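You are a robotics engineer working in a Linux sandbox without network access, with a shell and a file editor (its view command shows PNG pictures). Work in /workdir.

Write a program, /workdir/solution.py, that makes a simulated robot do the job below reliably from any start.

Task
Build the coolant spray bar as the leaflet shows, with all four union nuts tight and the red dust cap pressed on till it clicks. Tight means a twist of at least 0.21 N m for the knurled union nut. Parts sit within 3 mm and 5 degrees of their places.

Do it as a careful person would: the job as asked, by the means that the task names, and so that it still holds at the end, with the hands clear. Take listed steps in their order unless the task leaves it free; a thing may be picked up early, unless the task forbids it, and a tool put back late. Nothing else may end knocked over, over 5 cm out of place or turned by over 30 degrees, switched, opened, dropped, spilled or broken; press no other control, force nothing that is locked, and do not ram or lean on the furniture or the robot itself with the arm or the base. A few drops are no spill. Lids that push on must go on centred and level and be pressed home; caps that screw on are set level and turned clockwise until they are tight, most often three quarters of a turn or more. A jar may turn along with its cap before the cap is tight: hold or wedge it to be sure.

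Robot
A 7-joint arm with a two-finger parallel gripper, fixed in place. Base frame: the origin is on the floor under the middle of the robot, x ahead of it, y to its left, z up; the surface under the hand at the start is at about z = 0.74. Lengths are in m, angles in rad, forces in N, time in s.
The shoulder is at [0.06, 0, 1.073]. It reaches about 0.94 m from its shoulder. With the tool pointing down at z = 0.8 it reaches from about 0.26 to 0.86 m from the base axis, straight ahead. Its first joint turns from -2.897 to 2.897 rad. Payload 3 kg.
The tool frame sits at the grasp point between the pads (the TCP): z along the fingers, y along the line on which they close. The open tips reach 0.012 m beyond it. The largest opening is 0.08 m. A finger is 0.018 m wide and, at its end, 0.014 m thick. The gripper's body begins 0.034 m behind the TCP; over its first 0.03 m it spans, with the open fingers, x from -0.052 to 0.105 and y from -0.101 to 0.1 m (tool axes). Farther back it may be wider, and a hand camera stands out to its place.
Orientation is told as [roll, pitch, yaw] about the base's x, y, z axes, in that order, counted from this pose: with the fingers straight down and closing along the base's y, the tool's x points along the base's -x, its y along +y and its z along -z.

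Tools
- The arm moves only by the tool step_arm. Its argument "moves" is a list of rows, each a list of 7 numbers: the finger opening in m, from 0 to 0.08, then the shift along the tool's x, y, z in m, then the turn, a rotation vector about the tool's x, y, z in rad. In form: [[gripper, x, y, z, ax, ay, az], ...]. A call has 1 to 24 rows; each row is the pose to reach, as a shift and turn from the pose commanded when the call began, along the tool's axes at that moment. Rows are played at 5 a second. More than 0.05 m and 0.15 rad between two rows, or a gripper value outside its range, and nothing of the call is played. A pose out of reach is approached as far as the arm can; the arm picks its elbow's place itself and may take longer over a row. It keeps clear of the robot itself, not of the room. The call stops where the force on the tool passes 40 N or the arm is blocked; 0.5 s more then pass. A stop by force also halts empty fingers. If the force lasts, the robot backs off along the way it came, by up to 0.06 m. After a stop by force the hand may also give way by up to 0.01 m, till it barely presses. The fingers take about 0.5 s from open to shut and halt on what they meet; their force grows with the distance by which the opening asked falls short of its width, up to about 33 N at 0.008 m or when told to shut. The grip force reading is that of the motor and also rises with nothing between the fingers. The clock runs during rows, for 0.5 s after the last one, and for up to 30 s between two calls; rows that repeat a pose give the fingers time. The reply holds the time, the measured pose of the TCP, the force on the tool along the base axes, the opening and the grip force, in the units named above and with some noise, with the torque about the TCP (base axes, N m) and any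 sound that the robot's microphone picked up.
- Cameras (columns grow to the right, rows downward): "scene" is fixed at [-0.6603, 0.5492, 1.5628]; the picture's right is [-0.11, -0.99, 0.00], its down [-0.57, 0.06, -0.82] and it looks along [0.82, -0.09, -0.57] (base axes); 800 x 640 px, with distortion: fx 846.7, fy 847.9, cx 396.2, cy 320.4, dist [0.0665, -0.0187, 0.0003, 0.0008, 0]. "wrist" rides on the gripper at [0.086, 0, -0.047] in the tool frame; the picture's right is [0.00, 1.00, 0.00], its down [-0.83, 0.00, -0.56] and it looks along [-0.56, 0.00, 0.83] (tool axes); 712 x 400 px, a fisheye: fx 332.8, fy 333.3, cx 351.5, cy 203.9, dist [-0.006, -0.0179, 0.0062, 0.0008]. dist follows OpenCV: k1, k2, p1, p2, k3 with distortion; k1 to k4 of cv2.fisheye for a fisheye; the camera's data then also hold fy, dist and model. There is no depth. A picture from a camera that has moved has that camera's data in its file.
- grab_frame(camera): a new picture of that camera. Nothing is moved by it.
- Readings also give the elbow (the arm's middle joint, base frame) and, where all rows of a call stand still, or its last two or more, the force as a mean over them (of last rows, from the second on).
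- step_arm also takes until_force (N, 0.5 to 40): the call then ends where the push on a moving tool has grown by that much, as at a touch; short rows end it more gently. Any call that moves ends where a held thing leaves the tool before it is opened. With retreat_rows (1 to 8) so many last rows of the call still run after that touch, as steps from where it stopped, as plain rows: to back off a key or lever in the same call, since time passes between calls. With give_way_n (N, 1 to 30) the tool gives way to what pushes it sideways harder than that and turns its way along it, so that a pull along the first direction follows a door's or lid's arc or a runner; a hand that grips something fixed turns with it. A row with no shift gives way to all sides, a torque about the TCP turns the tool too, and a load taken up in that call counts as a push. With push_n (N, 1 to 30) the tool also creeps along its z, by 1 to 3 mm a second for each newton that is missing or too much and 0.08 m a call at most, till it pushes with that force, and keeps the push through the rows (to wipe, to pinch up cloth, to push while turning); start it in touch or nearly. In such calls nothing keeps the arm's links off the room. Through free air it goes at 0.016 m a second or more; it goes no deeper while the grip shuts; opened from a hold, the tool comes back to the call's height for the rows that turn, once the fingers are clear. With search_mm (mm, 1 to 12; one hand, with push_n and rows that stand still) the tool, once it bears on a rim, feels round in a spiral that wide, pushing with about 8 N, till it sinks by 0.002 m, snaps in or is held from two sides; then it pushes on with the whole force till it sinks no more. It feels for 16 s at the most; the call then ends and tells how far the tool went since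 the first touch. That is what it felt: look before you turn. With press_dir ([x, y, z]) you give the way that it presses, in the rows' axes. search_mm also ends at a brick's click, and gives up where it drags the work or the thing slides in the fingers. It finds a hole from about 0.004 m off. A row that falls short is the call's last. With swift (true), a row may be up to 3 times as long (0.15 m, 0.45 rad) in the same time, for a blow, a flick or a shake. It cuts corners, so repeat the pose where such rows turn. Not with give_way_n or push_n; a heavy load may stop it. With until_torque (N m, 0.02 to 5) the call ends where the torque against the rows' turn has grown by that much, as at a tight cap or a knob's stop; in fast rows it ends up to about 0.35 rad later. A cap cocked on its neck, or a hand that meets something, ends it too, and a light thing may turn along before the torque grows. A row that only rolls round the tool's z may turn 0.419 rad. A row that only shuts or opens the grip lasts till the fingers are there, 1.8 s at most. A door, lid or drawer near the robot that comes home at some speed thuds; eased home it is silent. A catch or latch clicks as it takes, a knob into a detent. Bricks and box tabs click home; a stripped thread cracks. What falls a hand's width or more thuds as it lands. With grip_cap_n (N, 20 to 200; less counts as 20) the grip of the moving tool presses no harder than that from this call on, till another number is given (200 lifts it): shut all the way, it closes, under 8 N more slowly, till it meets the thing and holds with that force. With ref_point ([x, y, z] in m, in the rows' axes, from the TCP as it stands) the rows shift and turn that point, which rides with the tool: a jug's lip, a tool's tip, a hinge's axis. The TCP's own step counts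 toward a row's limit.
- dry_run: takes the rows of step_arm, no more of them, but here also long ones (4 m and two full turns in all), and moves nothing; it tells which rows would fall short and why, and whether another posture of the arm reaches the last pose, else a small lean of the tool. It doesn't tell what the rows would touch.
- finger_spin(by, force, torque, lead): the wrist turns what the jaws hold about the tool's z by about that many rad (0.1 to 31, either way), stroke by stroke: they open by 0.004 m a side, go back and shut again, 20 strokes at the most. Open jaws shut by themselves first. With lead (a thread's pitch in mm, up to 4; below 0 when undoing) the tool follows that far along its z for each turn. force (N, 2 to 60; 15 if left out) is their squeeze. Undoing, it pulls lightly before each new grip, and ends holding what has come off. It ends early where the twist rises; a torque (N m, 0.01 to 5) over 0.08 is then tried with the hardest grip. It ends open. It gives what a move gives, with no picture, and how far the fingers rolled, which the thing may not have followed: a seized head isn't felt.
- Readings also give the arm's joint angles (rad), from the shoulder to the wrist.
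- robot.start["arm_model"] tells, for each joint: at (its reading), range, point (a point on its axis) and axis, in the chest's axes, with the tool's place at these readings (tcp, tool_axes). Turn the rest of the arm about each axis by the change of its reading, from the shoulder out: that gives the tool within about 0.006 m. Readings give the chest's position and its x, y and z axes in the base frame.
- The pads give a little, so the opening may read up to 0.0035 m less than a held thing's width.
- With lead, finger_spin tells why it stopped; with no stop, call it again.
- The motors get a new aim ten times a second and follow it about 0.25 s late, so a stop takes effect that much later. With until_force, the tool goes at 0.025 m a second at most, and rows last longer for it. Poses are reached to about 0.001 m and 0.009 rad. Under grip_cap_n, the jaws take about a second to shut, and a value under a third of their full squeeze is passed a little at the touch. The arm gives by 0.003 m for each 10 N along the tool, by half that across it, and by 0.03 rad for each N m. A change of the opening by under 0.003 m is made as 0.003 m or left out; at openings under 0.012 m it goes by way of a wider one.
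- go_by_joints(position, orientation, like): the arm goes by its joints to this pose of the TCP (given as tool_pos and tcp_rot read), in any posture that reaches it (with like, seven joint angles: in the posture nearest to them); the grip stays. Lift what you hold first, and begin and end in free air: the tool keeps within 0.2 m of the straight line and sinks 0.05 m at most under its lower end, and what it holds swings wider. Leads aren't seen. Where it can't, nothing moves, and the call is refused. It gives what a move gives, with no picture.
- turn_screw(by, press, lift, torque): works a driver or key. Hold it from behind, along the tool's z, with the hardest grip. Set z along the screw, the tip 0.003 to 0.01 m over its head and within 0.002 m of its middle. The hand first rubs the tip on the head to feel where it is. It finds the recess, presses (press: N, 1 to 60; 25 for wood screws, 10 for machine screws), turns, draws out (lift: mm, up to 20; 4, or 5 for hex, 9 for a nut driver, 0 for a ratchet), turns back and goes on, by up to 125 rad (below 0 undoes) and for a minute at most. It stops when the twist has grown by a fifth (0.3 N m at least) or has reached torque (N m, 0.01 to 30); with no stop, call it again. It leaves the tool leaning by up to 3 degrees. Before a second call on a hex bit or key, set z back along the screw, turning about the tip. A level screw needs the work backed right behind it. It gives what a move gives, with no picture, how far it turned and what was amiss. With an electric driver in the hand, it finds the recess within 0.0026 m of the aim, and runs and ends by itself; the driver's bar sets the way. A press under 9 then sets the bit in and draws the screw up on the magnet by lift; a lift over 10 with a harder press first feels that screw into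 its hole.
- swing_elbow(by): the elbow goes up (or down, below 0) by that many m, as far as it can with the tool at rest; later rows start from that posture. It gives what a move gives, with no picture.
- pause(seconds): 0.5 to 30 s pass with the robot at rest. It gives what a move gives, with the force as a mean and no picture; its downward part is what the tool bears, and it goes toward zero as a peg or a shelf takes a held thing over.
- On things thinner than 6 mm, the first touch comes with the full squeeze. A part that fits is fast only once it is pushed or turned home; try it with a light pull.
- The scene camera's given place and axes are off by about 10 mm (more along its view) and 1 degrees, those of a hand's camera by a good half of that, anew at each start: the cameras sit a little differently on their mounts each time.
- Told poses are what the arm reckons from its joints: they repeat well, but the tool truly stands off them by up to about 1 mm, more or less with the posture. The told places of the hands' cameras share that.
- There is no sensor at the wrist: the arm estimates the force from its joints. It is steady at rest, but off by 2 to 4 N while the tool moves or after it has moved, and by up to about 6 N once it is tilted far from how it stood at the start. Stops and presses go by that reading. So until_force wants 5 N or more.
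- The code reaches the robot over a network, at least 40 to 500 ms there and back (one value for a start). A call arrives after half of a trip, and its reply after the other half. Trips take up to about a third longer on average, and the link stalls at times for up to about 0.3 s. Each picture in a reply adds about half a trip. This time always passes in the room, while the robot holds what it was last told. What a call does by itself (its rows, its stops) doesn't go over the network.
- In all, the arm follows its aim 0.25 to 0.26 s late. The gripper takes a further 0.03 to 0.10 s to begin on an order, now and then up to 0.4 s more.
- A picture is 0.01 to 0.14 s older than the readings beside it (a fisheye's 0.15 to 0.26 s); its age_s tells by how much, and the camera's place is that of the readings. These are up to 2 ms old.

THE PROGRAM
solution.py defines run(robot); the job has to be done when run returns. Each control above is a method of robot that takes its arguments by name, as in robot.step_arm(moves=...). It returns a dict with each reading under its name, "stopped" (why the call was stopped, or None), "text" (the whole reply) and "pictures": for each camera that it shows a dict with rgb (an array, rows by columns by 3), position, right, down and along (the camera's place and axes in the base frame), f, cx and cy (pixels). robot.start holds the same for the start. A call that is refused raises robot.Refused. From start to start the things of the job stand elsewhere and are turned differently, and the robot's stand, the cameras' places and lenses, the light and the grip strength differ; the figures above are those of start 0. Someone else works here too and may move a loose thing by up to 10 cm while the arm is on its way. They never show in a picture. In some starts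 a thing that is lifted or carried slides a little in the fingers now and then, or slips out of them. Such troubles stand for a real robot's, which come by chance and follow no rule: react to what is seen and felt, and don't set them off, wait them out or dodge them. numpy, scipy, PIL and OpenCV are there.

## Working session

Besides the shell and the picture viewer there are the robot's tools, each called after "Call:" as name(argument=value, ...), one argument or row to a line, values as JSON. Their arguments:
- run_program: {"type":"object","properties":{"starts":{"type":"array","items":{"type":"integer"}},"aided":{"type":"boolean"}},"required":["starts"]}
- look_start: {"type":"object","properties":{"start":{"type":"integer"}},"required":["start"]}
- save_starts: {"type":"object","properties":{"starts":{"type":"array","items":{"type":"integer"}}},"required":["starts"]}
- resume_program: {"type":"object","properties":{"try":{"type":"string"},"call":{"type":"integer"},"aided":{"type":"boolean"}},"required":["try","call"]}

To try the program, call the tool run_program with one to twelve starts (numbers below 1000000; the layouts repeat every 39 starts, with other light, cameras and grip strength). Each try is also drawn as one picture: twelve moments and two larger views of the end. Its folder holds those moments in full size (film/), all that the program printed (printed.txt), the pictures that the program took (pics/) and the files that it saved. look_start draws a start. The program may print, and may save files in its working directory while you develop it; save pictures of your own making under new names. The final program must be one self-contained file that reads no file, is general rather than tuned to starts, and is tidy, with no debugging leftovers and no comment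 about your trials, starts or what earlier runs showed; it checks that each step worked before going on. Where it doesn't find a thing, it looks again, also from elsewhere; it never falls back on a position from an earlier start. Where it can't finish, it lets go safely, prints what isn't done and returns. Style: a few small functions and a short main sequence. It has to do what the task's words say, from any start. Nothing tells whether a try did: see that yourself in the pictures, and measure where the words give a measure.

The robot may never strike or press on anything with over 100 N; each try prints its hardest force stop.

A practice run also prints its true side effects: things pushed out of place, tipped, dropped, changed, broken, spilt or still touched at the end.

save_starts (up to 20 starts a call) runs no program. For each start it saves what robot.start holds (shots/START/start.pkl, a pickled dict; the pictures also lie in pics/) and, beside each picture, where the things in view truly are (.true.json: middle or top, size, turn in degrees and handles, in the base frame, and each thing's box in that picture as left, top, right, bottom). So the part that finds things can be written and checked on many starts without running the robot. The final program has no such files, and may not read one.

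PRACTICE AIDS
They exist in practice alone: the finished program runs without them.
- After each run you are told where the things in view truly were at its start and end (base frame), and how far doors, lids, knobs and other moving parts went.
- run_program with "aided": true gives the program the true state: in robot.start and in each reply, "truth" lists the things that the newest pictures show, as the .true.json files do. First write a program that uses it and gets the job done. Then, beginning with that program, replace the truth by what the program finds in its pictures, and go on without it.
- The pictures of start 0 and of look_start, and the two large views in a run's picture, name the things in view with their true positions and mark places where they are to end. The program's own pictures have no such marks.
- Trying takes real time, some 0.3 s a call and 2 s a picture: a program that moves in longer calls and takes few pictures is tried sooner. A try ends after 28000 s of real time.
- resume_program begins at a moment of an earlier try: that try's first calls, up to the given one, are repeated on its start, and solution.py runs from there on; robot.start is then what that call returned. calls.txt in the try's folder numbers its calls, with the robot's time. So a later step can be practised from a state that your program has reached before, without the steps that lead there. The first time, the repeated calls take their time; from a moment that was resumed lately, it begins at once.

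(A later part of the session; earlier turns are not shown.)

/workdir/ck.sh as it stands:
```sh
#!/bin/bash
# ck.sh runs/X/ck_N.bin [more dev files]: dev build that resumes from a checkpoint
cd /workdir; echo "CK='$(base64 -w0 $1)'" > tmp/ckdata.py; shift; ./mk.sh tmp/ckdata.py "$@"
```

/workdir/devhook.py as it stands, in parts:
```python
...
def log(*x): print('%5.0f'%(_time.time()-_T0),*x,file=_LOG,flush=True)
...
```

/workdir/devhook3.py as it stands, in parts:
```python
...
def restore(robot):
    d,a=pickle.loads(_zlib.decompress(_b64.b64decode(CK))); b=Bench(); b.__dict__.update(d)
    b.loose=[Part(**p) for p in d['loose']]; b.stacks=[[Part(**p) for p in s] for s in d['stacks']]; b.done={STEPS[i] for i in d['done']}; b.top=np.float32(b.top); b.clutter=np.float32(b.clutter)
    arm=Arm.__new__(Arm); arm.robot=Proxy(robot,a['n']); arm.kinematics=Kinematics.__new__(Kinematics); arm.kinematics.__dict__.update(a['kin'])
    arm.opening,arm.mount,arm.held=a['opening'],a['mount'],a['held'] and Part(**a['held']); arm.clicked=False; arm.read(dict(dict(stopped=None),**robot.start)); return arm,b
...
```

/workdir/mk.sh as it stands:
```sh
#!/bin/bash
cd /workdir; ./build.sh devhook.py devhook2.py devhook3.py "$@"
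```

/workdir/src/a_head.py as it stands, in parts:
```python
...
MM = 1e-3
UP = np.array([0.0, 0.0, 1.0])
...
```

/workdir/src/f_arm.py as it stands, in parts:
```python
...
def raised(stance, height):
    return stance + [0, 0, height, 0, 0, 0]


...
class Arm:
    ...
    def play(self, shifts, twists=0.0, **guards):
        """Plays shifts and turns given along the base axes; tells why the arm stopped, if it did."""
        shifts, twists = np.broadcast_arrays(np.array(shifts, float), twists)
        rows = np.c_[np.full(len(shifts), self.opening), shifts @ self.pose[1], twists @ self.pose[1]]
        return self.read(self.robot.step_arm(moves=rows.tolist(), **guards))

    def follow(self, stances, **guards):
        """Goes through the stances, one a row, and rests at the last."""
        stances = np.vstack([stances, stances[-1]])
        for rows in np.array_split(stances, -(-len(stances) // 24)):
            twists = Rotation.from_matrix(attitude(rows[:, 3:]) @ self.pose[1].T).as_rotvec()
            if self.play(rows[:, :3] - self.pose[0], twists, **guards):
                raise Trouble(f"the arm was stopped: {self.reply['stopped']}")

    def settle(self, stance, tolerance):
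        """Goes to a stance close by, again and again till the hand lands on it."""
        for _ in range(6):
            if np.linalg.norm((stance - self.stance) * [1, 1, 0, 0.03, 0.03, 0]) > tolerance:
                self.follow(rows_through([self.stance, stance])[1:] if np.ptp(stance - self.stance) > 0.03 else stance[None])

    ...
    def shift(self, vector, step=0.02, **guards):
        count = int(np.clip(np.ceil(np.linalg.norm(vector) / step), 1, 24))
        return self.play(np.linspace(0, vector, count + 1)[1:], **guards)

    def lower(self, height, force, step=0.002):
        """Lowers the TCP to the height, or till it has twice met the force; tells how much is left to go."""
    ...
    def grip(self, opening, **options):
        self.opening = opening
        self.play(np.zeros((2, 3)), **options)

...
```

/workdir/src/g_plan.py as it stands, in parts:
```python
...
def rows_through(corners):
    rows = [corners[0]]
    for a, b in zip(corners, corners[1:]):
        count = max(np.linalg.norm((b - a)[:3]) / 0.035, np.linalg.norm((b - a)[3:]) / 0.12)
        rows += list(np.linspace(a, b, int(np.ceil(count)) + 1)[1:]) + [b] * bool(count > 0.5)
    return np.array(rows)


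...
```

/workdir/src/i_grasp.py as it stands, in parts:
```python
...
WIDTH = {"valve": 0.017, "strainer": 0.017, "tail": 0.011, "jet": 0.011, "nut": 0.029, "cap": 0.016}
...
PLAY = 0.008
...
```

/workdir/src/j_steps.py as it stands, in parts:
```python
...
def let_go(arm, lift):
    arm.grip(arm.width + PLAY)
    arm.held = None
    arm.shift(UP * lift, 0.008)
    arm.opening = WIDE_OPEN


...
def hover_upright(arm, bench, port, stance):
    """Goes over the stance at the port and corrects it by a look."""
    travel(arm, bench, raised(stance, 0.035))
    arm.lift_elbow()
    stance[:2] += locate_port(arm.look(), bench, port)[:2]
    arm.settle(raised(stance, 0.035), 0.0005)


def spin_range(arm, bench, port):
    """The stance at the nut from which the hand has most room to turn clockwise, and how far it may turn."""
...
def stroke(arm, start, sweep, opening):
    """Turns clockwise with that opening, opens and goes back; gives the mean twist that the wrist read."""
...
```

```bash
cd /workdir && cat src/i_grasp.py; cat devhook3.py; cat tmp/x7.py
```

```text
# ---------------------------------------------------------------- choosing grasps

# The stretch of each part that the pads may hold, and the opening that this reads.
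WAIST = {"valve": (0.013, 0.022), "strainer": (0.013, 0.022), "tail": (0.014, 0.034), "jet": (0.0065, 0.0205),
         "nut": (0.004, 0.018), "cap": (0.002, 0.018)}
WIDTH = {"valve": 0.017, "strainer": 0.017, "tail": 0.011, "jet": 0.011, "nut": 0.029, "cap": 0.016}
# Heights of a part's foot above the top of its port: where it meets what it goes into, and where it comes to rest.
ENTRY = {"valve": 0.0, "strainer": 0.0, "tail": 0.009, "jet": 0.009, "nut": 0.03, "cap": 0.048}
SEAT = {"valve": -0.013, "strainer": -0.013, "tail": 0.005, "jet": 0.005, "nut": -0.0025, "cap": 0.034}
THREAD = 0.0055
# How far above a part's foot the fingertips have to stay as it goes in.
FREE_END = {"valve": 0.014, "strainer": 0.014, "tail": 0.012, "jet": 0.0072, "nut": 0.009, "cap": 0.004}
PAD = grid([-9, 9], [0], [-6, 12]) * MM
SPARE = 0.001
PLAY = 0.008


@dataclass
class Move:
    """The stances in which a part is taken and let go: on a floor, or without one at its port."""
    part: Part
    width: float
    pick: np.ndarray
    place: np.ndarray
    floor: float = None


def held_pose(hold):
    """A hold is the place of a part's foot in the tool frame, and the tool's pitch against the part."""
    return hold[:3], FINGERS_DOWN @ about(1, -hold[3])


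def hold_of(pose):
    return np.r_[pose[0], np.arctan2(pose[1][0, 2], -pose[1][2, 2])]


def stances_for(foot, yaws, tilt, hold):
    """The stances, one for each heading, in which the held part has its foot there and that tilt."""
    rotations = attitude(grid([0], [tilt + hold[3]], yaws))
    return stance_of(foot - rotations @ hold[:3], rotations)


def seated(bench, kind, port, lower=0.0):
    """The part as it is to sit at the port."""
    return Part(kind, (to_world(bench.bar, PORTS[port] + (SEAT[kind] - lower) * UP), np.eye(3)), STEM[kind])


def destination(bench, kind, port):
    """The seated part, with a floor under which the fingertips must not reach."""
    return Part(kind, seated(bench, kind, port).pose, FREE_END[kind] - SPARE)


def headings(part):
    """The headings of the hand that close the fingers level and across the part, by the tilt that it has for them."""
    tilt, azimuth = np.arccos(np.clip(part.axis[2], -1, 1)), np.arctan2(part.axis[1], part.axis[0])
    if np.sin(tilt) < 0.1:
        return {tilt: ALL_ROUND}
    return {tilt: [azimuth], -tilt: [azimuth + np.pi]}


def pad_place(kind, lean, ends):
    """The hold that grips the longest stretch and keeps the pads off the floors, and that length."""
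    rotation, places = about(1, lean) @ FINGERS_DOWN, grid(np.arange(-14, 14.1, 0.5), [0], np.arange(-12, 45, 0.5)) * MM
    low, high = WAIST[kind]
    x, _, z = ((np.outer(np.linspace(low, high, 15), UP) - places[:, None]) @ rotation).T
    depth = np.minimum(0.009 - abs(x), 0.009 - abs(z - 0.003))
    length = np.clip(depth / 0.0025, 0, 1).mean(0) * (high - low)
    merit, corners = length - 0.15 * np.hypot(x[7], z[7] - 0.003), places[:, None] + PAD @ rotation.T
    if kind in ("jet", "tail"):
        over_flange = corners[..., 2].min(1) - FLANGE[-1][1] * MM
        merit -= 1.3 * np.maximum(0.003 - over_flange, 0) + (over_flange < 0.0008)
    for part, tilt in ends:
        merit[part.pose[0][2] + (corners @ about(1, tilt)[2]).min(1) < part.floor + SPARE - 1e-5] = -1
    best = merit.argmax()
    return np.r_[-places[best] @ rotation, lean], length[best] * (merit[best] > -0.5)


def strain(arm, bench, stances, width, skip=()):
    """How awkward each stance is for the hand round a part of that width; infinite where it cannot be taken."""
    gap, joint_room = room_for(arm, bench, stances, width + PLAY, skip)
    cost = np.where(gap > 0.0003, 15 * np.maximum(0.4 - joint_room, 0) + 0.05 * abs(stances[:, 5] - arm.stance[5]), np.inf)
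    if np.isfinite(cost).any():
        fine = np.isfinite(cost)
        gap = room_for(arm, bench, raised(stances[fine], 0.005), width + PLAY, skip)[0]
        cost[fine] += np.clip(0.005 - gap, 0, 0.01) / MM
    return cost


def plan_move(arm, bench, part, goal, limit, skip=()):
    """The easiest way, with a cost under the limit, to take the part to the goal in one grasp."""
    starts, ends, options, best = headings(part), headings(goal), [], None
    for first, last, pitch in grid(list(starts), list(ends), np.radians(np.arange(-40, 57, 4))):
        final = (pitch - first + last + np.pi) % (2 * np.pi) - np.pi
        if -1.0 < final < 1.35:
            options.append((pitch ** 2 + (2 if final < 0 else 1.2) * final ** 2, first, last, pitch - first))
    for cost, first, last, lean in sorted(options):
        if cost >= limit:
            break
        hold, length = pad_place(part.kind, lean, [(part, first), (goal, last)])
        cost, stances = cost + (0.5 * max(0.007 - length, 0) / MM if length > 0.002 else np.inf), []
        for end, yaws, tilt in ((part, starts[first], first), (goal, ends[last], last)):
            if cost < limit:
                choice = stances_for(end.pose[0], yaws, tilt, hold)
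                costs = strain(arm, bench, choice, WIDTH[part.kind], [part, *skip])
                cost, stances = cost + costs.min(), stances + [choice[costs.argmin()]]
        if cost < limit:
            best, limit = Move(part, WIDTH[part.kind], *stances, None if goal.sunk else goal.floor), cost
    return best


def free_spots(bench, near, count=5):
    """Places (floor, x, y) well within reach that have room for a part and the hand round it."""
    spots = MAP_PLACES[::4, ::4][bench.top[::4, ::4] > 0.05]
    spots, ring = spots[abs(reach_of(spots) - 0.56) < 0.12], 0.045 * about(2, ALL_ROUND)[..., 0]
    spots = spots[np.ptp(bench.ground(spots[:, None] + 0.75 * ring[:, :2]), 1) < MM]
    floors = bench.ground(spots)
    around = np.c_[spots, floors + 0.012][:, None] + np.vstack([ring / 2, ring, 2.2 * ring + 0.035 * UP])
    cost = np.linalg.norm(spots - near, axis=1) + 40 * (0.012 - bench.gaps(around, within=0.012)).max(1)
    for _ in range(count):
        best = cost.argmin()
        yield floors[best], *spots[best]
        cost += np.linalg.norm(spots - spots[best], axis=1) < 0.05


def plan_detour(arm, bench, part, port, limit):
    """A move that lays the part down in a place from which it can reach the port."""
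    if not plan_move(arm, bench, part, part, limit):
        return None
    tilts = np.radians([0] if part.axis[2] > 0.5 else [LYING[part.kind], 100])
    for floor, x, y in free_spots(bench, part.middle[:2]):
        for tilt, aside in grid(tilts, np.radians([75, -75, 40, -40, 105, -105, 0] if tilts[0] else [0])):
            azimuth = bearing_of(np.array([x, y])) + aside
            left, settled = (Part(part.kind, rest_pose(part.kind, floor, x, y, azimuth, t)) for t in (tilt, tilts[0]))
            move = plan_move(arm, bench, part, left, limit)
            if move and plan_move(arm, bench, settled, destination(bench, part.kind, port), 7, [part, *bench.stacks[port]]):
                return move


def rough_grasps(arm, bench, part):
    """Grasps (cost, width, stance) that close level on the part from any side, be it across, aslant or endwise."""
    middle = to_world(part.pose, UP * np.mean(WAIST[part.kind]))
    holds = grid(np.linspace(-6, 6, 5) * MM, [0], np.linspace(3, 9, 3) * MM, np.radians(np.arange(-27, 55, 9)))
    for yaw in ALL_ROUND + np.arctan2(part.axis[1], part.axis[0]):
        closing = about(2, yaw)[:, 1]
        extent, aslant = (part.cloud - middle) @ closing, np.arcsin(min(abs(closing @ part.axis), 1))
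        centre = middle + closing * (extent.max() + extent.min()) / 2
        stances = np.vstack([stances_for(centre, [yaw], 0, hold) for hold in holds])
        costs = strain(arm, bench, stances, np.ptp(extent), [part]) + 2 * holds[:, 3] ** 2
        costs += 150 * np.hypot(holds[:, 0], holds[:, 2] - 3 * MM) + aslant + 1.5 * np.sin(2 * aslant)
        yield costs.min(), np.ptp(extent), stances[costs.argmin()]


def plan_shift(arm, bench, part, limit):
    """A move that takes the part as it lies to a place where it is easier to get at."""
    cost, width, pick = min(rough_grasps(arm, bench, part), key=lambda grasp: grasp[0])
    tool = pick[:3], attitude(pick[3:])
    lowest = min(part.floor - part.sunk, to_world(tool, PAD)[:, 2].min() - SPARE)
    hold = np.r_[to_local(tool, np.r_[part.middle[:2], lowest]), pick[4]]
    for floor, x, y in free_spots(bench, part.middle[:2], 5 * (cost < limit)):
        stances = stances_for([x, y, floor], ALL_ROUND, 0, hold)
        costs = strain(arm, bench, stances, width, [part])
        if costs.min() < limit:
            return Move(part, width, pick, stances[costs.argmin()], floor)


def moves_towards(arm, bench, kind, port):
    """Moves that bring a part of the kind nearer to the port, or None where there is none; the simplest first."""
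    goal, skip = destination(bench, kind, port), bench.stacks[port] * (kind != "nut")
    parts = bench.perched(port) or [part for part in bench.loose if part.kind == kind]
    parts.sort(key=lambda part: (part.fit < 0.4, -part.axis[2]))
    for limit in (7.5, 14):
        yield from (plan_move(arm, bench, part, goal, limit, skip) for part in parts if part.kind == kind)
        yield from (plan_detour(arm, bench, part, port, limit) for part in parts if part.kind == kind)
        for part in (part for part in parts if limit > 10 or not plan_move(arm, bench, part, part, limit)):
            near = sorted(bench.loose, key=lambda other: np.linalg.norm(other.middle - part.middle))
            yield from (plan_shift(arm, bench, other, limit) for other in near
                        if np.linalg.norm(other.middle - part.middle) < 0.05)
def _tr(arm,kind,near):
    T=[t for t in (getattr(arm,'truth',None) or []) if KIND.get(t['name'])==kind]
    if not T: return ''
    t=min(T,key=lambda t:np.linalg.norm(np.subtract(t['centre'],near))); return ' TRUE %s t%s'%((np.array(t['centre'])*1e3).round(1).tolist(),t['tilt'])
_ARM=[None]
def mm(x): return (np.array(x)*1e3).round(1).tolist()
wrap('pick',tag='pick',before=lambda arm,b,m:log('PICK',show(m.part),'->',m.floor or 'port','w%.1f'%(m.width*1e3),'pitch',np.degrees([m.pick[4],m.place[4]]).round(),'t',arm.reply['time_s']),after=lambda r,arm,*a:log('  picked',mm(arm.held.pose[0]),round(np.degrees(hold_of(arm.held.pose)[3])),brief(arm)))
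wrap('refit',after=lambda r,v,p:log('  refit',show(r),_tr(_ARM[0],r.kind,r.middle)))
wrap('find_in_hand',after=lambda r,v,h:log('  inhand',mm(r.pose[0]),np.degrees(hold_of(r.pose)[3]).round(1),'f%.2f'%r.fit,mm(to_world(v.tool,r.middle)),_tr(_ARM[0],r.kind,to_world(v.tool,r.middle))))
wrap('locate_port',after=lambda r,v,b,p:log('  port',mm(r)))
_LW=[None]; wrap('weigh',after=lambda r,*a:_LW.__setitem__(0,r))
wrap('locate_seated',after=lambda r,v,p,sh,*a:log('  seated',p.kind,'NO' if r is None else '',mm(_LW[0].pose[0]-p.pose[0]-sh),'f%.2f'%_LW[0].fit,_tr(_ARM[0],p.kind,p.middle)))
_TW=[]; wrap('stroke',after=lambda r,*a:_TW.append(round(float(r),2)))
wrap('spin_range',after=lambda r,*a:log('  spin',r[0].round(3),round(r[1],2)))
wrap('let_go',before=lambda *a:(_TW and log('  twists',_TW),_TW.clear()))
wrap('berth_for',after=lambda r,b,h:log('berth',place_of(h),place_of(r),reach_of(to_world(r,PORTS))))
wrap('take_aim',tag='aim',after=lambda r,arm,*a:log('  aim',mm(r[:3]),np.degrees(r[3:]).round(1)))
wrap('find_perched',tag='perch',after=lambda r,arm,b,k,p:log('PERCH',k,[show(x) for x in b.perched(p)],'last f%.2f'%_LW[0].fit,_tr(arm,k,seated(b,k,p).middle)))
for _n in ('insert','is_seated','tighten','press','put_down','back_off','review','drag_bar'): wrap(_n,tag=_n,before=lambda arm,*a,n=_n:log(n.upper(),arm.reply['time_s']),after=lambda r,arm,*a,n=_n:log('  done',n,r))
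_lower=Arm.lower
def _lower2(self,h,f,*a):
    r=_lower(self,h,f,*a); log('  lower %.4f left %.1f'%(h,r*1e3),brief(self)); return r
Arm.lower=_lower2
_read=Arm.read
def _read2(self,reply):
    r=_read(self,reply); _ARM[0]=self; t=reply.get('text','')
    if any(k in t for k in ('rolled','felt','sank','slid','left the')) or (r and 'touch' not in r and 'grown' not in r): log('  >',brief(self))
    return r
Arm.read=_read2

import zlib as _zlib, base64 as _b64
CK=None; MAXT=2600; MAXTROUBLE=3; _NT=[0]
class Abort(BaseException): pass
class Proxy:
    def __init__(s,r,n=0): s._r=r; s.n=n
    def __getattr__(s,k):
        v=getattr(s._r,k)
        if k in('start','Refused') or not callable(v): return v
        def f(*a,**kw):
            s.n+=1; r=v(*a,**kw)
            if 'heard' in r.get('text',''): log('  HEARD',s.n,k,[l for l in r['text'].split('\n') if 'heard' in l],[x for x in r if 'hear' in x or 'sound' in x])
            if r.get('time_s',0)>MAXT: raise Abort('time')
            return r
        return f
def _pd(p): return None if p is None else dict(p.__dict__)
def checkpoint(arm,bench,what=''):
    d=dict(bench.__dict__); d['loose']=[_pd(p) for p in bench.loose]; d['stacks']=[[_pd(p) for p in s] for s in bench.stacks]
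    d['done']=[STEPS.index(x) for x in bench.done]
    for k in('top','clutter'): d[k]=np.float16(d[k])
    a=dict(kin=arm.kinematics.__dict__,opening=arm.opening,mount=arm.mount,held=_pd(arm.held),n=arm.robot.n)
    open('ck_%d.bin'%arm.robot.n,'wb').write(_zlib.compress(pickle.dumps((d,a)))); log('CK',arm.robot.n,what)
def restore(robot):
    d,a=pickle.loads(_zlib.decompress(_b64.b64decode(CK))); b=Bench(); b.__dict__.update(d)
    b.loose=[Part(**p) for p in d['loose']]; b.stacks=[[Part(**p) for p in s] for s in d['stacks']]; b.done={STEPS[i] for i in d['done']}; b.top=np.float32(b.top); b.clutter=np.float32(b.clutter)
    arm=Arm.__new__(Arm); arm.robot=Proxy(robot,a['n']); arm.kinematics=Kinematics.__new__(Kinematics); arm.kinematics.__dict__.update(a['kin'])
    arm.opening,arm.mount,arm.held=a['opening'],a['mount'],a['held'] and Part(**a['held']); arm.clicked=False; arm.read(dict(dict(stopped=None),**robot.start)); return arm,b
for _n in('place','tighten','press'): wrap(_n,before=lambda arm,b,k,p,n=_n:checkpoint(arm,b,(n,k,p)))
wrap('drag_bar',before=lambda arm,b,*a:checkpoint(arm,b,'drag'))
_names=[a.__name__ for a,_,_ in STEPS]
for _n in set(_names): globals()[_n].__name__=_n
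STEPS=[(globals()[n],k,p) for n,(_,k,p) in zip(_names,STEPS)]
def _cnt(*a):
    _NT[0]+=1
    if _NT[0]>MAXTROUBLE: raise Abort('troubles')
wrap('review',before=_cnt)
_run=run
def main(robot):
    if CK: work(*restore(robot))
    else: _run(Proxy(robot))
def run(robot):
    try: main(robot)
    except Abort as e: print('ABORT',e)
    except Exception as e: log(traceback.format_exc()); print('CRASH',repr(e))
    log('end',_ARM[0].reply['time_s'])
def ny(arm,near):
    r=arm.robot.grab_frame(camera='wrist'); T=[t for t in r['truth'] if 'nut' in t['name'] and np.linalg.norm(np.subtract(t['centre'],near)[:2])<.02]
    return T and (T[0]['centre'][2],T[0]['yaw'])
def txt(arm): return [l[:260] for l in arm.reply['text'].split('\n') if l and not l.startswith(('time_s','tool_pos','tcp_rot','contact_f','grip_w','joint','elbow','chest','truth','stops so','mean force'))]
def main(robot):
    arm,bench=restore(robot); port=3
    arm.opening=WIDTH['nut']+PLAY; start,sweep=spin_range(arm,bench,port); near=start[:3].copy()
    hover_upright(arm,bench,port,start); arm.lower(start[2],8,.003); log('port',port,ny(arm,near))
    arm.read(arm.robot.finger_spin(by=31,force=15,lead=1.5)); log('spin',ny(arm,near),arm.stance.round(4),txt(arm))
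    def home(st): arm.grip(.037); arm.follow(rows_through([arm.stance,st])[1:]); arm.settle(st,.0004)
    home(start)
    for k in range(4): log('stroke',round(stroke(arm,start,sweep,0.0),2),ny(arm,near))
    def F(): return round(arm.reply['contact_force'][2],1)
    arm.grip(0.0); log('grip',arm.reply['grip_force'],arm.width); o=[]
    for k in range(12): arm.shift(-UP*.001); o.append((round(float(arm.stance[2]*1e3),1),F()))
    log('push',o); o=[]
    home(start)
    for tip in(17,18,19,20,21,22):
        st=start.copy(); st[2]=.784+.012+tip*MM; home(st); arm.grip(0.0); o.append((tip,round(float(arm.stance[2]*1e3-796),1),arm.width))
    log('widths',o)
    for tip,push in((20,.005),(20,.008),(21.5,.005),(21.5,.008),(19,.006)):
        st=start.copy(); st[2]=.784+.012+tip*MM; home(st); arm.grip(0.0); w=arm.width
        arm.shift(-UP*push,.001); o=[(F(),arm.width)]
        for k in range(4):
            s=arm.play(np.zeros((4,3)),-UP*np.arange(1,5)[:,None]*.1); o.append((F(),arm.width,round(arm.reply['wrist_torque'][2],2),round(float(arm.stance[2]*1e3-796),1),s))
        arm.shift(UP*push,.002); home(raised(st,.003)); log('cone',tip,push,w,o,ny(arm,near))
    let_go(arm,.04)
```

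```bash
cd /workdir && ls runs | tail -30; ls runs/038*; cat runs/038*/log.txt | cut -c1-400; cat runs/037*/log.txt | cut -c1-600 | head -80
```

```text
016_start6
017_start0
017_start27
017_start6
018_start6
019_start6
020_start6
021_start6
022_start6
023_start13
023_start15
023_start2
023_start27
023_start5
023_start9
024_start13
025_start13
026_start13
027_start13
028_start13
029_start13
030_start13
031_start13
032_start13
033_start13
034_start13
035_start13
036_start13
037_start27
038_start27
calls.txt
film
film.png
log.txt
pics
printed.txt
solution.py
views.jsonl
    2   spin [0.392 0.346 0.809 0.    0.    1.134] 1.92
    7   port [-0.0, -0.9, -0.4]
   14   lower 0.8088 left 0.1 t700.4 [0.3922, 0.3444, 0.8089] F[-2.5, 0.5, -0.6] w0.0373 []
   15 port 3 (0.801, 15.0)
  107   > t764.1 [0.3917, 0.3436, 0.8048] F[0.7, 1.6, 0.4] w0.0453 ['fingers rolled: 18.5', 'strokes: 7']
  111 spin (0.797, 39.0) [ 0.3917  0.3436  0.8048 -0.007  -0.002  -1.667 ] ['wrist_torque: [-0.12, 0.04, 0.11]', 'grip_force: 0.0', 'fingers rolled: 18.5', 'strokes: 7']
  142 stroke -0.1 (0.797, -71.0)
  167 stroke 0.03 (0.796, 179.0)
  191   posture 18 [0.39 0.34 0.81 0.   0.   1.13] err [-0.4  3.9 -0.2] q [ 0.84  0.33 -0.03  2.45  0.02  0.36 -0.35] plan [ 0.8   0.32 -0.    2.46 -0.    0.36 -0.33]
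  193 stroke 0.04 (0.796, 69.0)
  214 stroke 0.13 (0.795, -1.0)
  218 grip 30.1 0.029
  248 push [(808.8, 0.8), (808.8, 3.9), (808.8, 6.5), (808.8, 8.9), (808.8, 11.7), (808.8, 13.6), (808.8, 15.4), (808.4, 16.9), (807.0, 17.2), (805.6, 16.8), (805.2, 17.8), (804.5, 18.3)]
  253   posture 1 [0.39 0.34 0.81 0.   0.   1.13] err [ 1.2 -1.8 -7.1] q [ 0.83  0.34 -0.02  2.46  0.03  0.33 -0.35] plan [ 0.8   0.32 -0.    2.46 -0.    0.36 -0.33]
  289   posture 1 [0.39 0.34 0.82 0.   0.   1.13] err [ 0.2 -1.2 -3.9] q [ 0.83  0.31 -0.03  2.46  0.01  0.38 -0.34] plan [ 0.8   0.3  -0.    2.46 -0.    0.38 -0.33]
  295 widths [(17, 17.0, 0.0288), (18, 18.4, 0.0288), (19, 19.4, 0.0288), (20, 19.8, 0.0288), (21, 24.3, 0.0108), (22, 24.3, 0.0108)]
  335   posture 15 [0.39 0.34 0.82 0.   0.   1.13] err [-0.   0.2  4.9] q [ 0.8   0.28  0.    2.46 -0.    0.39 -0.32] plan [ 0.8   0.3  -0.    2.46 -0.    0.38 -0.33]
  336 cone 20 0.005 0.0288 [(13.1, 0.0288), (6.4, 0.0288, 0.24, 17.0, None), (3.0, 0.029, 0.17, 16.0, None), (2.1, 0.0285, 0.19, 15.4, None), (0.1, 0.029, 0.16, 14.9, None)] (0.795, -2.0)
  379 cone 20 0.008 0.0255 [(20.0, 0.0258), (17.6, 0.026, 0.06, 20.3, None), (17.5, 0.0258, 0.25, 20.3, None), (19.3, 0.026, 0.32, 20.4, None), (22.0, 0.0258, 0.16, 20.3, None)] (0.795, -4.0)
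  428 cone 21.5 0.005 0.0106 [(16.7, 0.0108), (17.7, 0.0108, 0.08, 23.4, None), (17.1, 0.0108, -0.11, 23.3, None), (17.3, 0.0106, 0.0, 23.4, None), (16.4, 0.011, 0.18, 23.1, None)] (0.795, -50.0)
  468   > t948.4 [0.3944, 0.3434, 0.8194] F[0.0, 0.5, 1.1] w0.0225 ['stopped in row 1: the force on the tool passed its limit at 40 N (the readings are from after the stop); the commanded pose is now the measured one']
  473 cone 21.5 0.008 0.0108 [(20.9, 0.0108), (20.8, 0.0108, -0.1, 23.0, None), (21.1, 0.0108, 0.18, 23.2, None), (22.4, 0.0108, 0.22, 22.9, None), (24.5, 0.0108, 0.12, 22.9, None)] (0.795, -81.0)
  511   posture 15 [0.39 0.34 0.82 0.   0.   1.13] err [-0.  -0.1  5.1] q [ 0.84  0.28 -0.03  2.46  0.04  0.4  -0.36] plan [ 0.8   0.3  -0.    2.46 -0.    0.38 -0.33]
  512 cone 19 0.006 0.0285 [(12.3, 0.0285), (7.3, 0.0288, 0.26, 16.1, None), (4.0, 0.0288, 0.3, 15.0, None), (2.9, 0.0288, 0.31, 14.5, None), (5.1, 0.029, 0.36, 14.5, None)] (0.795, -82.0)
  512   twists [-0.1, 0.03, 0.04, 0.13]
  515 end 972.6
  725   spin [0.392 0.346 0.809 0.    0.    1.134] 1.92
  729   port [0.2, -0.7, -0.3]
  731   lower 0.8088 left -0.6 t694.1 [0.3926, 0.3462, 0.8082] F[1.2, 1.2, 0.7] w0.0373 []
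  732 port 3 (0.801, 15.0)
  823   > t759.0 [0.3914, 0.3442, 0.806] F[0.7, 0.5, 1.0] w0.0462 ['fingers rolled: 18.5', 'strokes: 7']
  826 spin (0.797, 38.0) [ 0.3914  0.3442  0.806  -0.003  -0.004  -1.682 ] ['wrist_torque: [-0.02, 0.08, -0.01]', 'grip_force: 0.1', 'fingers rolled: 18.5', 'strokes: 7']
  873   > t793.6 [0.3914, 0.3438, 0.8074] F[-1.1, 0.9, -0.9] w0.0453 ['fingers rolled: 6.004', 'strokes: 4']
  874 spin None (0.796, 54.0) [ 0.3914  0.3438  0.8074 -0.014  -0.005   1.417 ] ['wrist_torque: [-0.09, -0.06, -0.03]', 'grip_force: 0.1', 'fingers rolled: 6.004', 'strokes: 4']
  898   > t809.1 [0.3923, 0.3455, 0.8087] F[-0.9, 0.7, 0.5] w0.0453 ['fingers rolled: 0.559', 'strokes: 2', 'stopped: the twist at the wrist rose to the torque asked for']
  900 spin 0.12 (0.795, 15.0) [0.3923 0.3455 0.8087 0.002  0.     1.101 ] ['wrist_torque: [0.01, -0.03, 0.08]', 'grip_force: 0.1', 'fingers rolled: 0.559', 'strokes: 2', 'stopped: the twist at the wrist rose to the torque asked for']
  924   > t822.4 [0.3928, 0.3448, 0.8087] F[-1.4, 1.4, -0.4] w0.0453 ['fingers rolled: 0.035', 'strokes: 2', 'stopped: the twist at the wrist rose to the torque asked for']
  925 spin 0.16 (0.795, 5.0) [ 0.3928  0.3448  0.8087  0.     -0.002   0.808 ] ['wrist_torque: [-0.02, -0.05, 0.0]', 'grip_force: 0.0', 'fingers rolled: 0.035', 'strokes: 2', 'stopped: the twist at the wrist rose to the torque asked for']
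  969   > t850.4 [0.391, 0.3436, 0.8085] F[0.6, -0.9, 0.4] w0.0453 ['fingers rolled: 3.002', 'strokes: 4']
  971 spin 0.21 (0.795, 2.0) [ 0.391   0.3436  0.8085 -0.004   0.002   0.245 ] ['wrist_torque: [0.2, 0.15, -0.05]', 'grip_force: 0.0', 'fingers rolled: 3.002', 'strokes: 4']
 1015   > t880.9 [0.3926, 0.3449, 0.8087] F[-0.2, -0.2, -0.3] w0.0455 ['fingers rolled: 3.002', 'strokes: 4']
 1016 spin 0.25 (0.795, 0.0) [ 0.3926  0.3449  0.8087 -0.002  -0.007   0.248 ] ['wrist_torque: [0.07, -0.06, -0.08]', 'grip_force: 0.0', 'fingers rolled: 3.002', 'strokes: 4']
 1044   > t901.1 [0.3906, 0.3444, 0.8085] F[-1.0, -0.3, -0.2] w0.0455 ['fingers rolled: 3.002', 'strokes: 3']
 1046 spin 0.3 (0.795, -2.0) [0.3906 0.3444 0.8085 0.     0.002  0.229 ] ['wrist_torque: [0.01, -0.22, 0.06]', 'grip_force: 0.0', 'fingers rolled: 3.002', 'strokes: 3']
 1072   > t922.0 [0.3906, 0.3447, 0.8095] F[0.9, 0.1, -1.6] w0.0455 ['fingers rolled: 3.002', 'strokes: 3']
 1073 spin 0.35 (0.795, -3.0) [ 0.3906  0.3447  0.8095 -0.002   0.002   0.227 ] ['wrist_torque: [0.01, -0.04, -0.06]', 'grip_force: 0.0', 'fingers rolled: 3.002', 'strokes: 3']
 1097   > t941.7 [0.3909, 0.3444, 0.8091] F[-1.0, 0.1, -0.5] w0.0455 ['fingers rolled: 3.002', 'strokes: 3']
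 1098 spin 0.45 (0.795, -3.0) [ 0.3909  0.3444  0.8091 -0.002   0.      0.229 ] ['wrist_torque: [0.02, -0.02, -0.18]', 'grip_force: 0.1', 'fingers rolled: 3.002', 'strokes: 3']
 1115 stroke 0.16 (0.795, -4.0)
 1129 stroke 0.14 (0.795, -6.0)
 1141   posture 18 [0.39 0.35 0.81 0.   0.   1.13] err [1.5 3.2 0.7] q [ 0.71  0.33  0.09  2.45 -0.07  0.36 -0.28] plan [ 0.8   0.32 -0.    2.46 -0.    0.36 -0.33]
 1142 stroke 0.2 (0.795, -7.0)
 1154   posture 17 [0.39 0.35 0.81 0.   0.   1.13] err [ 0.9  3.4 -0.4] q [ 0.71  0.33  0.09  2.45 -0.09  0.36 -0.26] plan [ 0.8   0.32 -0.    2.46 -0.    0.36 -0.33]
 1155 stroke 0.12 (0.795, -8.0)
 1171 low stroke 0.15 (0.795, -8.0)
 1185 low stroke 0.21 (0.795, -9.0)
 1201 low stroke 0.02 (0.795, -9.0)
 1215 low stroke 0.16 (0.795, -10.0)
 1220   > t1036.2 [0.3918, 0.3451, 0.8091] F[0.7, -0.1, -0.9] w0.029 ['stopped in row 2: the torque grew by the amount asked; the commanded pose is now the measured one']
 1226   > t1040.4 [0.3923, 0.3453, 0.8089] F[1.1, 1.4, -0.4] w0.029 ['stopped in row 2: the torque grew by the amount asked; the commanded pose is now the measured one']
 1232   > t1044.7 [0.3919, 0.3446, 0.8089] F[0.6, 0.7, 0.1] w0.029 ['stopped in row 2: the torque grew by the amount asked; the commanded pose is now the measured one']
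 1236 until 0.0 0.1 [(True, np.float64(0.02), -0.33), (True, np.float64(0.01), -0.09), (True, np.float64(0.01), -0.35)] (0.795, -10.0)
 1240   > t1049.0 [0.3924, 0.3457, 0.8089] F[0.5, 0.4, 0.3] w0.029 ['stopped in row 2: the torque grew by the amount asked; the commanded pose is now the measured one']
 1246   > t1053.0 [0.3924, 0.345, 0.8089] F[-0.8, 1.1, 1.3] w0.029 ['stopped in row 2: the torque grew by the amount asked; the commanded pose is now the measured one']
 1253   > t1057.3 [0.3925, 0.3451, 0.8089] F[0.8, 0.2, -0.5] w0.029 ['stopped in row 2: the torque grew by the amount asked; the commanded pose is now the measured one']
 1256 until 0.0 0.15 [(True, np.float64(0.01), -0.23), (True, np.float64(0.02), -0.26), (True, np.float64(0.02), -0.19)] (0.795, -9.0)
 1260   > t1061.7 [0.3925, 0.3452, 0.8089] F[1.5, 0.7, -0.2] w0.029 ['stopped in row 2: the torque grew by the amount asked; the commanded pose is now the measured one']
 1265   > t1065.9 [0.3925, 0.3452, 0.809] F[1.5, 0.7, -0.5] w0.029 ['stopped in row 2: the torque grew by the amount asked; the commanded pose is now the measured one']
 1270   > t1069.9 [0.3925, 0.3452, 0.809] F[2.6, 0.2, -0.3] w0.029 ['stopped in row 2: the torque grew by the amount asked; the commanded pose is now the measured one']
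 1274 until 0.0 0.2 [(True, np.float64(0.02), -0.01), (True, np.float64(0.01), -0.2), (True, np.float64(0.01), -0.1)] (0.795, -9.0)
 1280   > t1075.3 [0.3926, 0.3452, 0.809] F[0.9, -0.8, 1.2] w0.0292 ['stopped in row 5: the torque grew by the amount asked; the commanded pose is now the measured one']
 1289   > t1081.0 [0.3925, 0.3452, 0.8091] F[0.6, 0.1, 0.3] w0.0292 ['stopped in row 6: the torque grew by the amount asked; the commanded pose is now the measured one']
 1297   > t1086.7 [0.3926, 0.3453, 0.8092] F[-0.2, -0.1, -0.8] w0.0292 ['stopped in row 6: the torque grew by the amount asked; the commanded pose is now the measured one']
 1300 until 0.0 0.25 [(True, np.float64(0.17), -0.05), (True, np.float64(0.23), -0.07), (True, np.float64(0.18), -0.02)] (0.795, -9.0)
 1335 until 0.0 0.3 [(False, np.float64(0.59), 0.19), (False, np.float64(0.59), 0.2), (False, np.float64(0.59), 0.17)] (0.795, -11.0)
 1341   > t1118.8 [0.3922, 0.3448, 0.8087] F[-0.8, 1.1, -1.9] w0.0292 ['stopped in row 6: the torque grew by the amount asked; the commanded pose is now the measured one']
 1366 until 0.0 0.35 [(True, np.float64(0.23), 0.02), (False, np.float64(0.6), 0.3), (False, np.float64(0.59), 0.11)] (0.795, -12.0)
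 1399   > t1159.8 [0.3923, 0.3452, 0.8087] F[-0.1, 0.4, 1.1] w0.0292 ['stopped in row 6: the torque grew by the amount asked; the commanded pose is now the measured one']
 1403 until 0.0 0.4 [(False, np.float64(0.59), 0.2), (False, np.float64(0.59), 0.27), (True, np.float64(0.27), -0.17)] (0.795, -12.0)
 1409   > t1165.3 [0.3925, 0.3455, 0.809] F[0.6, -1.2, 0.5] w0.029 ['stopped in row 3: the torque grew by the amount asked; the commanded pose is now the measured one']
 1442 until 0.0 0.5 [(True, np.float64(0.12), -0.07), (False, np.float64(0.59), 0.08), (False, np.float64(0.59), 0.19)] (0.795, -13.0)
 1455 until 0.037 0.1 [(False, np.float64(0.6), 0.06), (False, np.float64(0.6), 0.01), (False, np.float64(0.6), -0.15)] (0.795, -13.0)
 1470 until 0.037 0.15 [(False, np.float64(0.6), -0.13), (False, np.float64(0.6), -0.04), (False, np.float64(0.59), -0.26)] (0.795, -13.0)
 1485 until 0.037 0.2 [(False, np.float64(0.6), -0.02), (False, np.float64(0.6), -0.05), (False, np.float64(0.59), -0.07)] (0.795, -13.0)
 1498 until 0.037 0.25 [(False, np.float64(0.6), -0.14), (False, np.float64(0.6), 0.0), (False, np.float64(0.6), -0.21)] (0.795, -13.0)
 1511 until 0.037 0.3 [(False, np.float64(0.61), -0.08), (False, np.float64(0.6), 0.05), (False, np.float64(0.6), -0.01)] (0.795, -13.0)
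 1526 until 0.037 0.35 [(False, np.float64(0.6), -0.15), (False, np.float64(0.6), -0.13), (False, np.float64(0.6), -0.12)] (0.795, -13.0)
 1539 until 0.037 0.4 [(False, np.float64(0.6), 0.14), (False, np.float64(0.6), -0.07), (False, np.float64(0.6), -0.07)] (0.795, -13.0)
 1551 until 0.037 0.5 [(False, np.float64(0.6), 0.01), (False, np.float64(0.6), 0.01), (False, np.float64(0.6), -0.02)] (0.795, -13.0)
 1551   twists [0.16, 0.14, 0.2, 0.12, 0.15, 0.21, 0.02, 0.15]
 1552   spin [0.447 0.356 0.809 0.    0.    1.222] 1.92
 1555   port [-0.0, -0.8, -0.2]
 1560   lower 0.8088 left -0.1 t1376.5 [0.4478, 0.3555, 0.8087] F[-0.6, 0.6, 1.5] w0.037 []
 1561 port 2 (0.801, -96.0)
 1574 stroke -0.12 (0.801, 154.0)
 1588 stroke -0.17 (0.8, 44.0)
 1602 stroke -0.16 (0.8, -66.0)
 1616 stroke -0.13 (0.8, -176.0)
 1630 stroke -0.1 (0.799, 74.0)
 1643 stroke -0.06 (0.799, -36.0)
 1657 stroke -0.17 (0.798, -146.0)
 1670 stroke -0.03 (0.798, 104.0)
 1685   posture 17 [0.45 0.36 0.81 0.   0.   1.22] err [-1.6  3.3 -0.4] q [ 0.57  0.42  0.16  2.3  -0.15  0.43 -0.36] plan [ 0.74  0.41 -0.    2.3  -0.    0.43 -0.48]
 1686 stroke -0.04 (0.797, -6.0)
 1704   posture 18 [0.45 0.36 0.81 0.   0.   1.22] err [-1.8  4.1  0.1] q [ 0.58  0.42  0.16  2.29 -0.16  0.44 -0.36] plan [ 0.74  0.41 -0.    2.3  -0.    0.43 -0.48]
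 1705 stroke -0.01 (0.797, -115.0)
```

```bash
cd /workdir && cat > tmp/x8.py <<'E'
def ny(arm,near):
    r=arm.robot.grab_frame(camera='wrist'); T=[t for t in r['truth'] if np.linalg.norm(np.subtract(t['centre'],near)[:2])<.02 or 'body' in t['name']]
    return [(t['name'][:8],t['centre'][2],t['yaw']) for t in T]
def main(robot):
    arm,bench=restore(robot); port=3
    arm.opening=WIDTH['nut']+PLAY; start,sweep=spin_range(arm,bench,port); near=start[:3].copy()
    hover_upright(arm,bench,port,start); arm.lower(start[2],8,.003); log('port',port,ny(arm,near))
    log(arm.robot.grab_frame(camera='wrist')['truth'])
    def home(st): arm.grip(.037); arm.follow(rows_through([arm.stance,st])[1:]); arm.settle(st,.0004)
    def F(): return round(arm.reply['contact_force'][2],1)
    for k in range(20): log('stroke',round(stroke(arm,start,sweep,0.0),2),ny(arm,near))
    def top(opening,push,n=4,tip=24):
        st=start.copy(); st[2]=.784+.012+tip*MM; home(raised(st,.002)); arm.grip(opening); w=arm.width
        arm.shift(-UP*(push+.002),.001); o=[(F(),arm.width)]
        for k in range(n):
            s=arm.play(np.zeros((4,3)),-UP*np.arange(1,5)[:,None]*.1); o.append((F(),round(arm.reply['wrist_torque'][2],2),round(float(arm.stance[2]*1e3-796),1),s))
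        arm.shift(UP*push,.002); home(raised(st,.003)); log('top',opening,push,w,o,ny(arm,near))
    top(0.016,.007); top(0.016,.007)
    top(0.0,.0,tip=26); top(0.0,.0,tip=26)
    top(0.0,.007); top(0.0,.007); top(0.0,.007)
    home(start)
    for k in range(4): log('stroke',round(stroke(arm,start,sweep,0.0),2),ny(arm,near))
    arm.grip(0.0)
    for k in range(4):
        s=arm.play(np.zeros((4,3)),UP*np.arange(1,5)[:,None]*.1); log('undo',round(arm.reply['wrist_torque'][2],2),ny(arm,near))
    let_go(arm,.04)
E
./ck.sh runs/023_start27/ck_439.bin tmp/x8.py
```

```text
1742 solution.py
```

Call:
resume_program(
  try="023_start27",
  call=439,
  aided=true,
)

```text
start 27: the program ran to its end; ended at 1125 s after 280 calls; force stops 1, the hardest at 40 N; side effects: none; picture: runs/039_start27/film.png
truly, at the start (base frame, m): spray bar body middle [0.479, 0.362, 0.766], turned -169.0 degrees; white check valve middle [0.347, 0.419, 0.751], turned -58.0 degrees; steel hose tail middle [0.218, 0.486, 0.761], turned -177.0 degrees; blue strainer middle [0.417, 0.5, 0.751], turned -155.0 degrees; brass spray jet middle [0.24, 0.427, 0.752], turned -75.0 degrees; blue strainer middle [0.194, 0.605, 0.756], turned 88.0 degrees; brass spray jet middle [0.378, 0.534, 0.767], turned -84.0 degrees; blue strainer middle [0.28, 0.52, 0.756], turned -10.0 degrees; brass spray jet middle [0.298, 0.375, 0.752], turned 43.0 degrees; knurled union nut middle [0.597, 0.108, 0.769], turned 23.0 degrees; knurled union nut middle [0.717, 0.148, 0.769], turned 152.0 degrees; knurled union nut middle [0.719, 0.323, 0.751], turned -95.0 degrees; knurled union nut middle [0.689, 0.012, 0.769], turned 16.0 degrees; red dust cap middle [0.787, 0.076, 0.767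], turned 165.0 degrees; black parts board middle [0.687, 0.117, 0.749], turned -42.0 degrees
truly, at the end (base frame, m): spray bar body middle [0.478, 0.361, 0.766], turned -170.0 degrees; steel hose tail middle [0.565, 0.376, 0.819], turned 134.0 degrees; brass spray jet middle [0.392, 0.345, 0.81], turned -163.0 degrees; brass spray jet middle [0.447, 0.355, 0.81], turned -93.0 degrees; brass spray jet middle [0.502, 0.365, 0.81], turned 9.0 degrees; knurled union nut middle [0.565, 0.376, 0.801], turned 23.0 degrees; knurled union nut middle [0.502, 0.365, 0.801], turned 151.0 degrees; knurled union nut middle [0.447, 0.355, 0.801], turned -96.0 degrees; knurled union nut middle [0.392, 0.345, 0.795], turned -74.0 degrees; black parts board middle [0.29, 0.573, 0.749], turned -45.0 degrees; black parts board middle [0.687, 0.117, 0.749], turned -42.0 degrees; spray bar leaflet middle [0.782, 0.543, 0.873], turned -58.0 degrees
```

```bash
cd /workdir && grep -v posture runs/039*/log.txt | cut -c1-700
```

```text
    2   spin [0.392 0.346 0.809 0.    0.    1.134] 1.92
    8   port [-0.1, -0.8, -0.5]
   14   lower 0.8088 left 0.2 t698.4 [0.3924, 0.3456, 0.809] F[0.3, -0.4, -0.1] w0.0373 []
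   16 port 3 [('spray ba', 0.766, -169.0), ('brass sp', 0.81, -85.0), ('knurled ', 0.801, 15.0)]
   17 [{'name': 'spray bar body', 'centre': [0.478, 0.361, 0.766], 'size': [0.244, 0.072, 0.052], 'yaw': -169.0, 'tilt': 0, 'foot_top_z': [0.74, 0.792]}, {'name': 'steel hose tail', 'centre': [0.564, 0.378, 0.819], 'size': [0.018, 0.018, 0.043], 'yaw': 138.0, 'tilt': 0, 'foot_top_z': [0.797, 0.84]}, {'name': 'brass spray jet', 'centre': [0.392, 0.344, 0.81], 'size': [0.018, 0.018, 0.024], 'yaw': -85.0, 'tilt': 0, 'foot_top_z': [0.797, 0.822]}, {'name': 'brass spray jet', 'centre': [0.502, 0.365, 0.81], 'size': [0.018, 0.018, 0.024], 'yaw': 12.0, 'tilt': 0, 'foot_top_z': [0.797, 0.822]}, {'name': 'knurled union nut', 'centre': [0.565, 0.378, 0.801], 'size': [0.03, 0.03, 0.023], 'yaw': 24.0, '
   42 stroke 0.1 [('spray ba', 0.766, -169.0), ('brass sp', 0.81, -85.0), ('knurled ', 0.801, -95.0)]
   69 stroke 0.0 [('spray ba', 0.766, -169.0), ('brass sp', 0.81, -85.0), ('knurled ', 0.8, 155.0)]
   97 stroke 0.16 [('spray ba', 0.766, -170.0), ('brass sp', 0.81, -86.0), ('knurled ', 0.8, 46.0)]
  122 stroke -0.04 [('spray ba', 0.766, -170.0), ('brass sp', 0.81, -86.0), ('knurled ', 0.8, -65.0)]
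  144 stroke 0.08 [('spray ba', 0.766, -170.0), ('brass sp', 0.81, -86.0), ('knurled ', 0.799, -176.0)]
  169 stroke 0.08 [('spray ba', 0.766, -170.0), ('brass sp', 0.81, -86.0), ('knurled ', 0.799, 73.0)]
  189 stroke 0.02 [('spray ba', 0.766, -170.0), ('brass sp', 0.81, -86.0), ('knurled ', 0.798, -37.0)]
  216 stroke -0.01 [('spray ba', 0.766, -170.0), ('brass sp', 0.81, -84.0), ('knurled ', 0.798, -141.0)]
  239 stroke 0.03 [('spray ba', 0.766, -169.0), ('brass sp', 0.81, -84.0), ('knurled ', 0.797, 106.0)]
  264 stroke 0.02 [('spray ba', 0.766, -169.0), ('brass sp', 0.81, -84.0), ('knurled ', 0.797, -4.0)]
  290 stroke -0.05 [('spray ba', 0.766, -169.0), ('brass sp', 0.81, -84.0), ('knurled ', 0.796, -114.0)]
  312 stroke 0.04 [('spray ba', 0.766, -169.0), ('brass sp', 0.81, -85.0), ('knurled ', 0.796, 136.0)]
  336 stroke -0.01 [('spray ba', 0.766, -170.0), ('brass sp', 0.81, -86.0), ('knurled ', 0.795, 24.0)]
  354 stroke 0.19 [('spray ba', 0.766, -170.0), ('brass sp', 0.81, -87.0), ('knurled ', 0.795, -3.0)]
  373 stroke 0.2 [('spray ba', 0.766, -170.0), ('brass sp', 0.81, -87.0), ('knurled ', 0.795, -4.0)]
  392 stroke 0.17 [('spray ba', 0.766, -170.0), ('brass sp', 0.81, -88.0), ('knurled ', 0.795, -5.0)]
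  413 stroke 0.21 [('spray ba', 0.766, -170.0), ('brass sp', 0.81, -88.0), ('knurled ', 0.795, -6.0)]
  438 stroke 0.26 [('spray ba', 0.766, -170.0), ('brass sp', 0.81, -89.0), ('knurled ', 0.795, -7.0)]
  458 stroke 0.18 [('spray ba', 0.766, -170.0), ('brass sp', 0.81, -89.0), ('knurled ', 0.795, -8.0)]
  476 stroke 0.13 [('spray ba', 0.766, -170.0), ('brass sp', 0.81, -89.0), ('knurled ', 0.795, -8.0)]
  514 top 0.016 0.007 0.0159 [(16.1, 0.0159), (14.4, -0.05, 23.3, None), (13.5, -0.03, 23.1, None), (13.0, -0.12, 23.3, None), (11.3, -0.18, 23.3, None)] [('spray ba', 0.766, -170.0), ('brass sp', 0.81, -89.0), ('knurled ', 0.795, -8.0)]
  528   > t954.9 [0.3919, 0.3446, 0.8199] F[-0.1, 2.1, 0.6] w0.0159 ['stopped in row 4: the force on the tool passed its limit at 40 N (the readings are from after the stop); the commanded pose is now the measured one']
  543 top 0.016 0.007 0.0159 [(14.4, 0.0159), (0.6, 0.08, 23.9, 'stopped in row 4: the force on the tool passed its limit at 40 N (the readings are from after the stop); the commanded pose is now the measured one'), (-0.2, 0.05, 23.4, None), (-1.1, -0.14, 23.5, None), (0.4, 0.06, 23.6, None)] [('spray ba', 0.766, -170.0), ('brass sp', 0.81, -89.0), ('knurled ', 0.795, -8.0)]
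  574 top 0.0 0.0 0.0108 [(2.1, 0.0108), (0.9, 0.04, 27.0, None), (3.6, 0.15, 26.6, None), (1.0, 0.17, 26.2, None), (-0.5, -0.05, 26.2, None)] [('spray ba', 0.766, -170.0), ('brass sp', 0.81, -96.0), ('knurled ', 0.795, -8.0)]
  609 top 0.0 0.0 0.0103 [(5.1, 0.0103), (2.9, -0.04, 28.6, None), (5.5, 0.01, 28.9, None), (4.2, 0.07, 28.9, None), (7.0, -0.08, 28.5, None)] [('spray ba', 0.766, -170.0), ('brass sp', 0.81, -102.0), ('knurled ', 0.795, -8.0)]
  654 top 0.0 0.007 0.0108 [(17.3, 0.011), (12.8, -0.05, 23.0, None), (13.6, 0.0, 23.0, None), (15.0, 0.06, 22.9, None), (14.0, -0.1, 22.9, None)] [('spray ba', 0.766, -170.0), ('brass sp', 0.81, -144.0), ('knurled ', 0.795, -54.0)]
  692 top 0.0 0.007 0.0108 [(16.6, 0.011), (13.1, -0.01, 23.0, None), (13.3, -0.03, 23.1, None), (13.7, 0.02, 23.0, None), (13.3, -0.04, 23.0, None)] [('spray ba', 0.766, -170.0), ('brass sp', 0.81, -154.0), ('knurled ', 0.795, -64.0)]
  733 top 0.0 0.007 0.0108 [(16.9, 0.0108), (15.8, 0.02, 23.0, None), (14.4, 0.07, 23.0, None), (13.9, 0.03, 23.1, None), (13.3, -0.04, 23.1, None)] [('spray ba', 0.766, -170.0), ('brass sp', 0.81, -163.0), ('knurled ', 0.795, -74.0)]
  755 stroke 0.06 [('spray ba', 0.766, -170.0), ('brass sp', 0.81, -163.0), ('knurled ', 0.795, -74.0)]
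  773 stroke 0.07 [('spray ba', 0.766, -170.0), ('brass sp', 0.81, -163.0), ('knurled ', 0.795, -74.0)]
  794 stroke 0.09 [('spray ba', 0.766, -170.0), ('brass sp', 0.81, -163.0), ('knurled ', 0.795, -74.0)]
  812 stroke 0.06 [('spray ba', 0.766, -170.0), ('brass sp', 0.81, -163.0), ('knurled ', 0.795, -74.0)]
  821 undo -0.28 [('spray ba', 0.766, -170.0), ('brass sp', 0.81, -163.0), ('knurled ', 0.795, -74.0)]
  827 undo -0.11 [('spray ba', 0.766, -170.0), ('brass sp', 0.81, -163.0), ('knurled ', 0.795, -74.0)]
  833 undo -0.31 [('spray ba', 0.766, -170.0), ('brass sp', 0.81, -163.0), ('knurled ', 0.795, -74.0)]
  840 undo -0.28 [('spray ba', 0.766, -170.0), ('brass sp', 0.81, -163.0), ('knurled ', 0.795, -74.0)]
  840   twists [0.1, 0.0, 0.16, -0.04, 0.08, 0.08, 0.03, -0.01, 0.03, 0.02, -0.05, 0.04, -0.01, 0.19, 0.2, 0.17, 0.21, 0.26, 0.17, 0.13, 0.06, 0.07, 0.09, 0.06]
  843 end 1124.5
```

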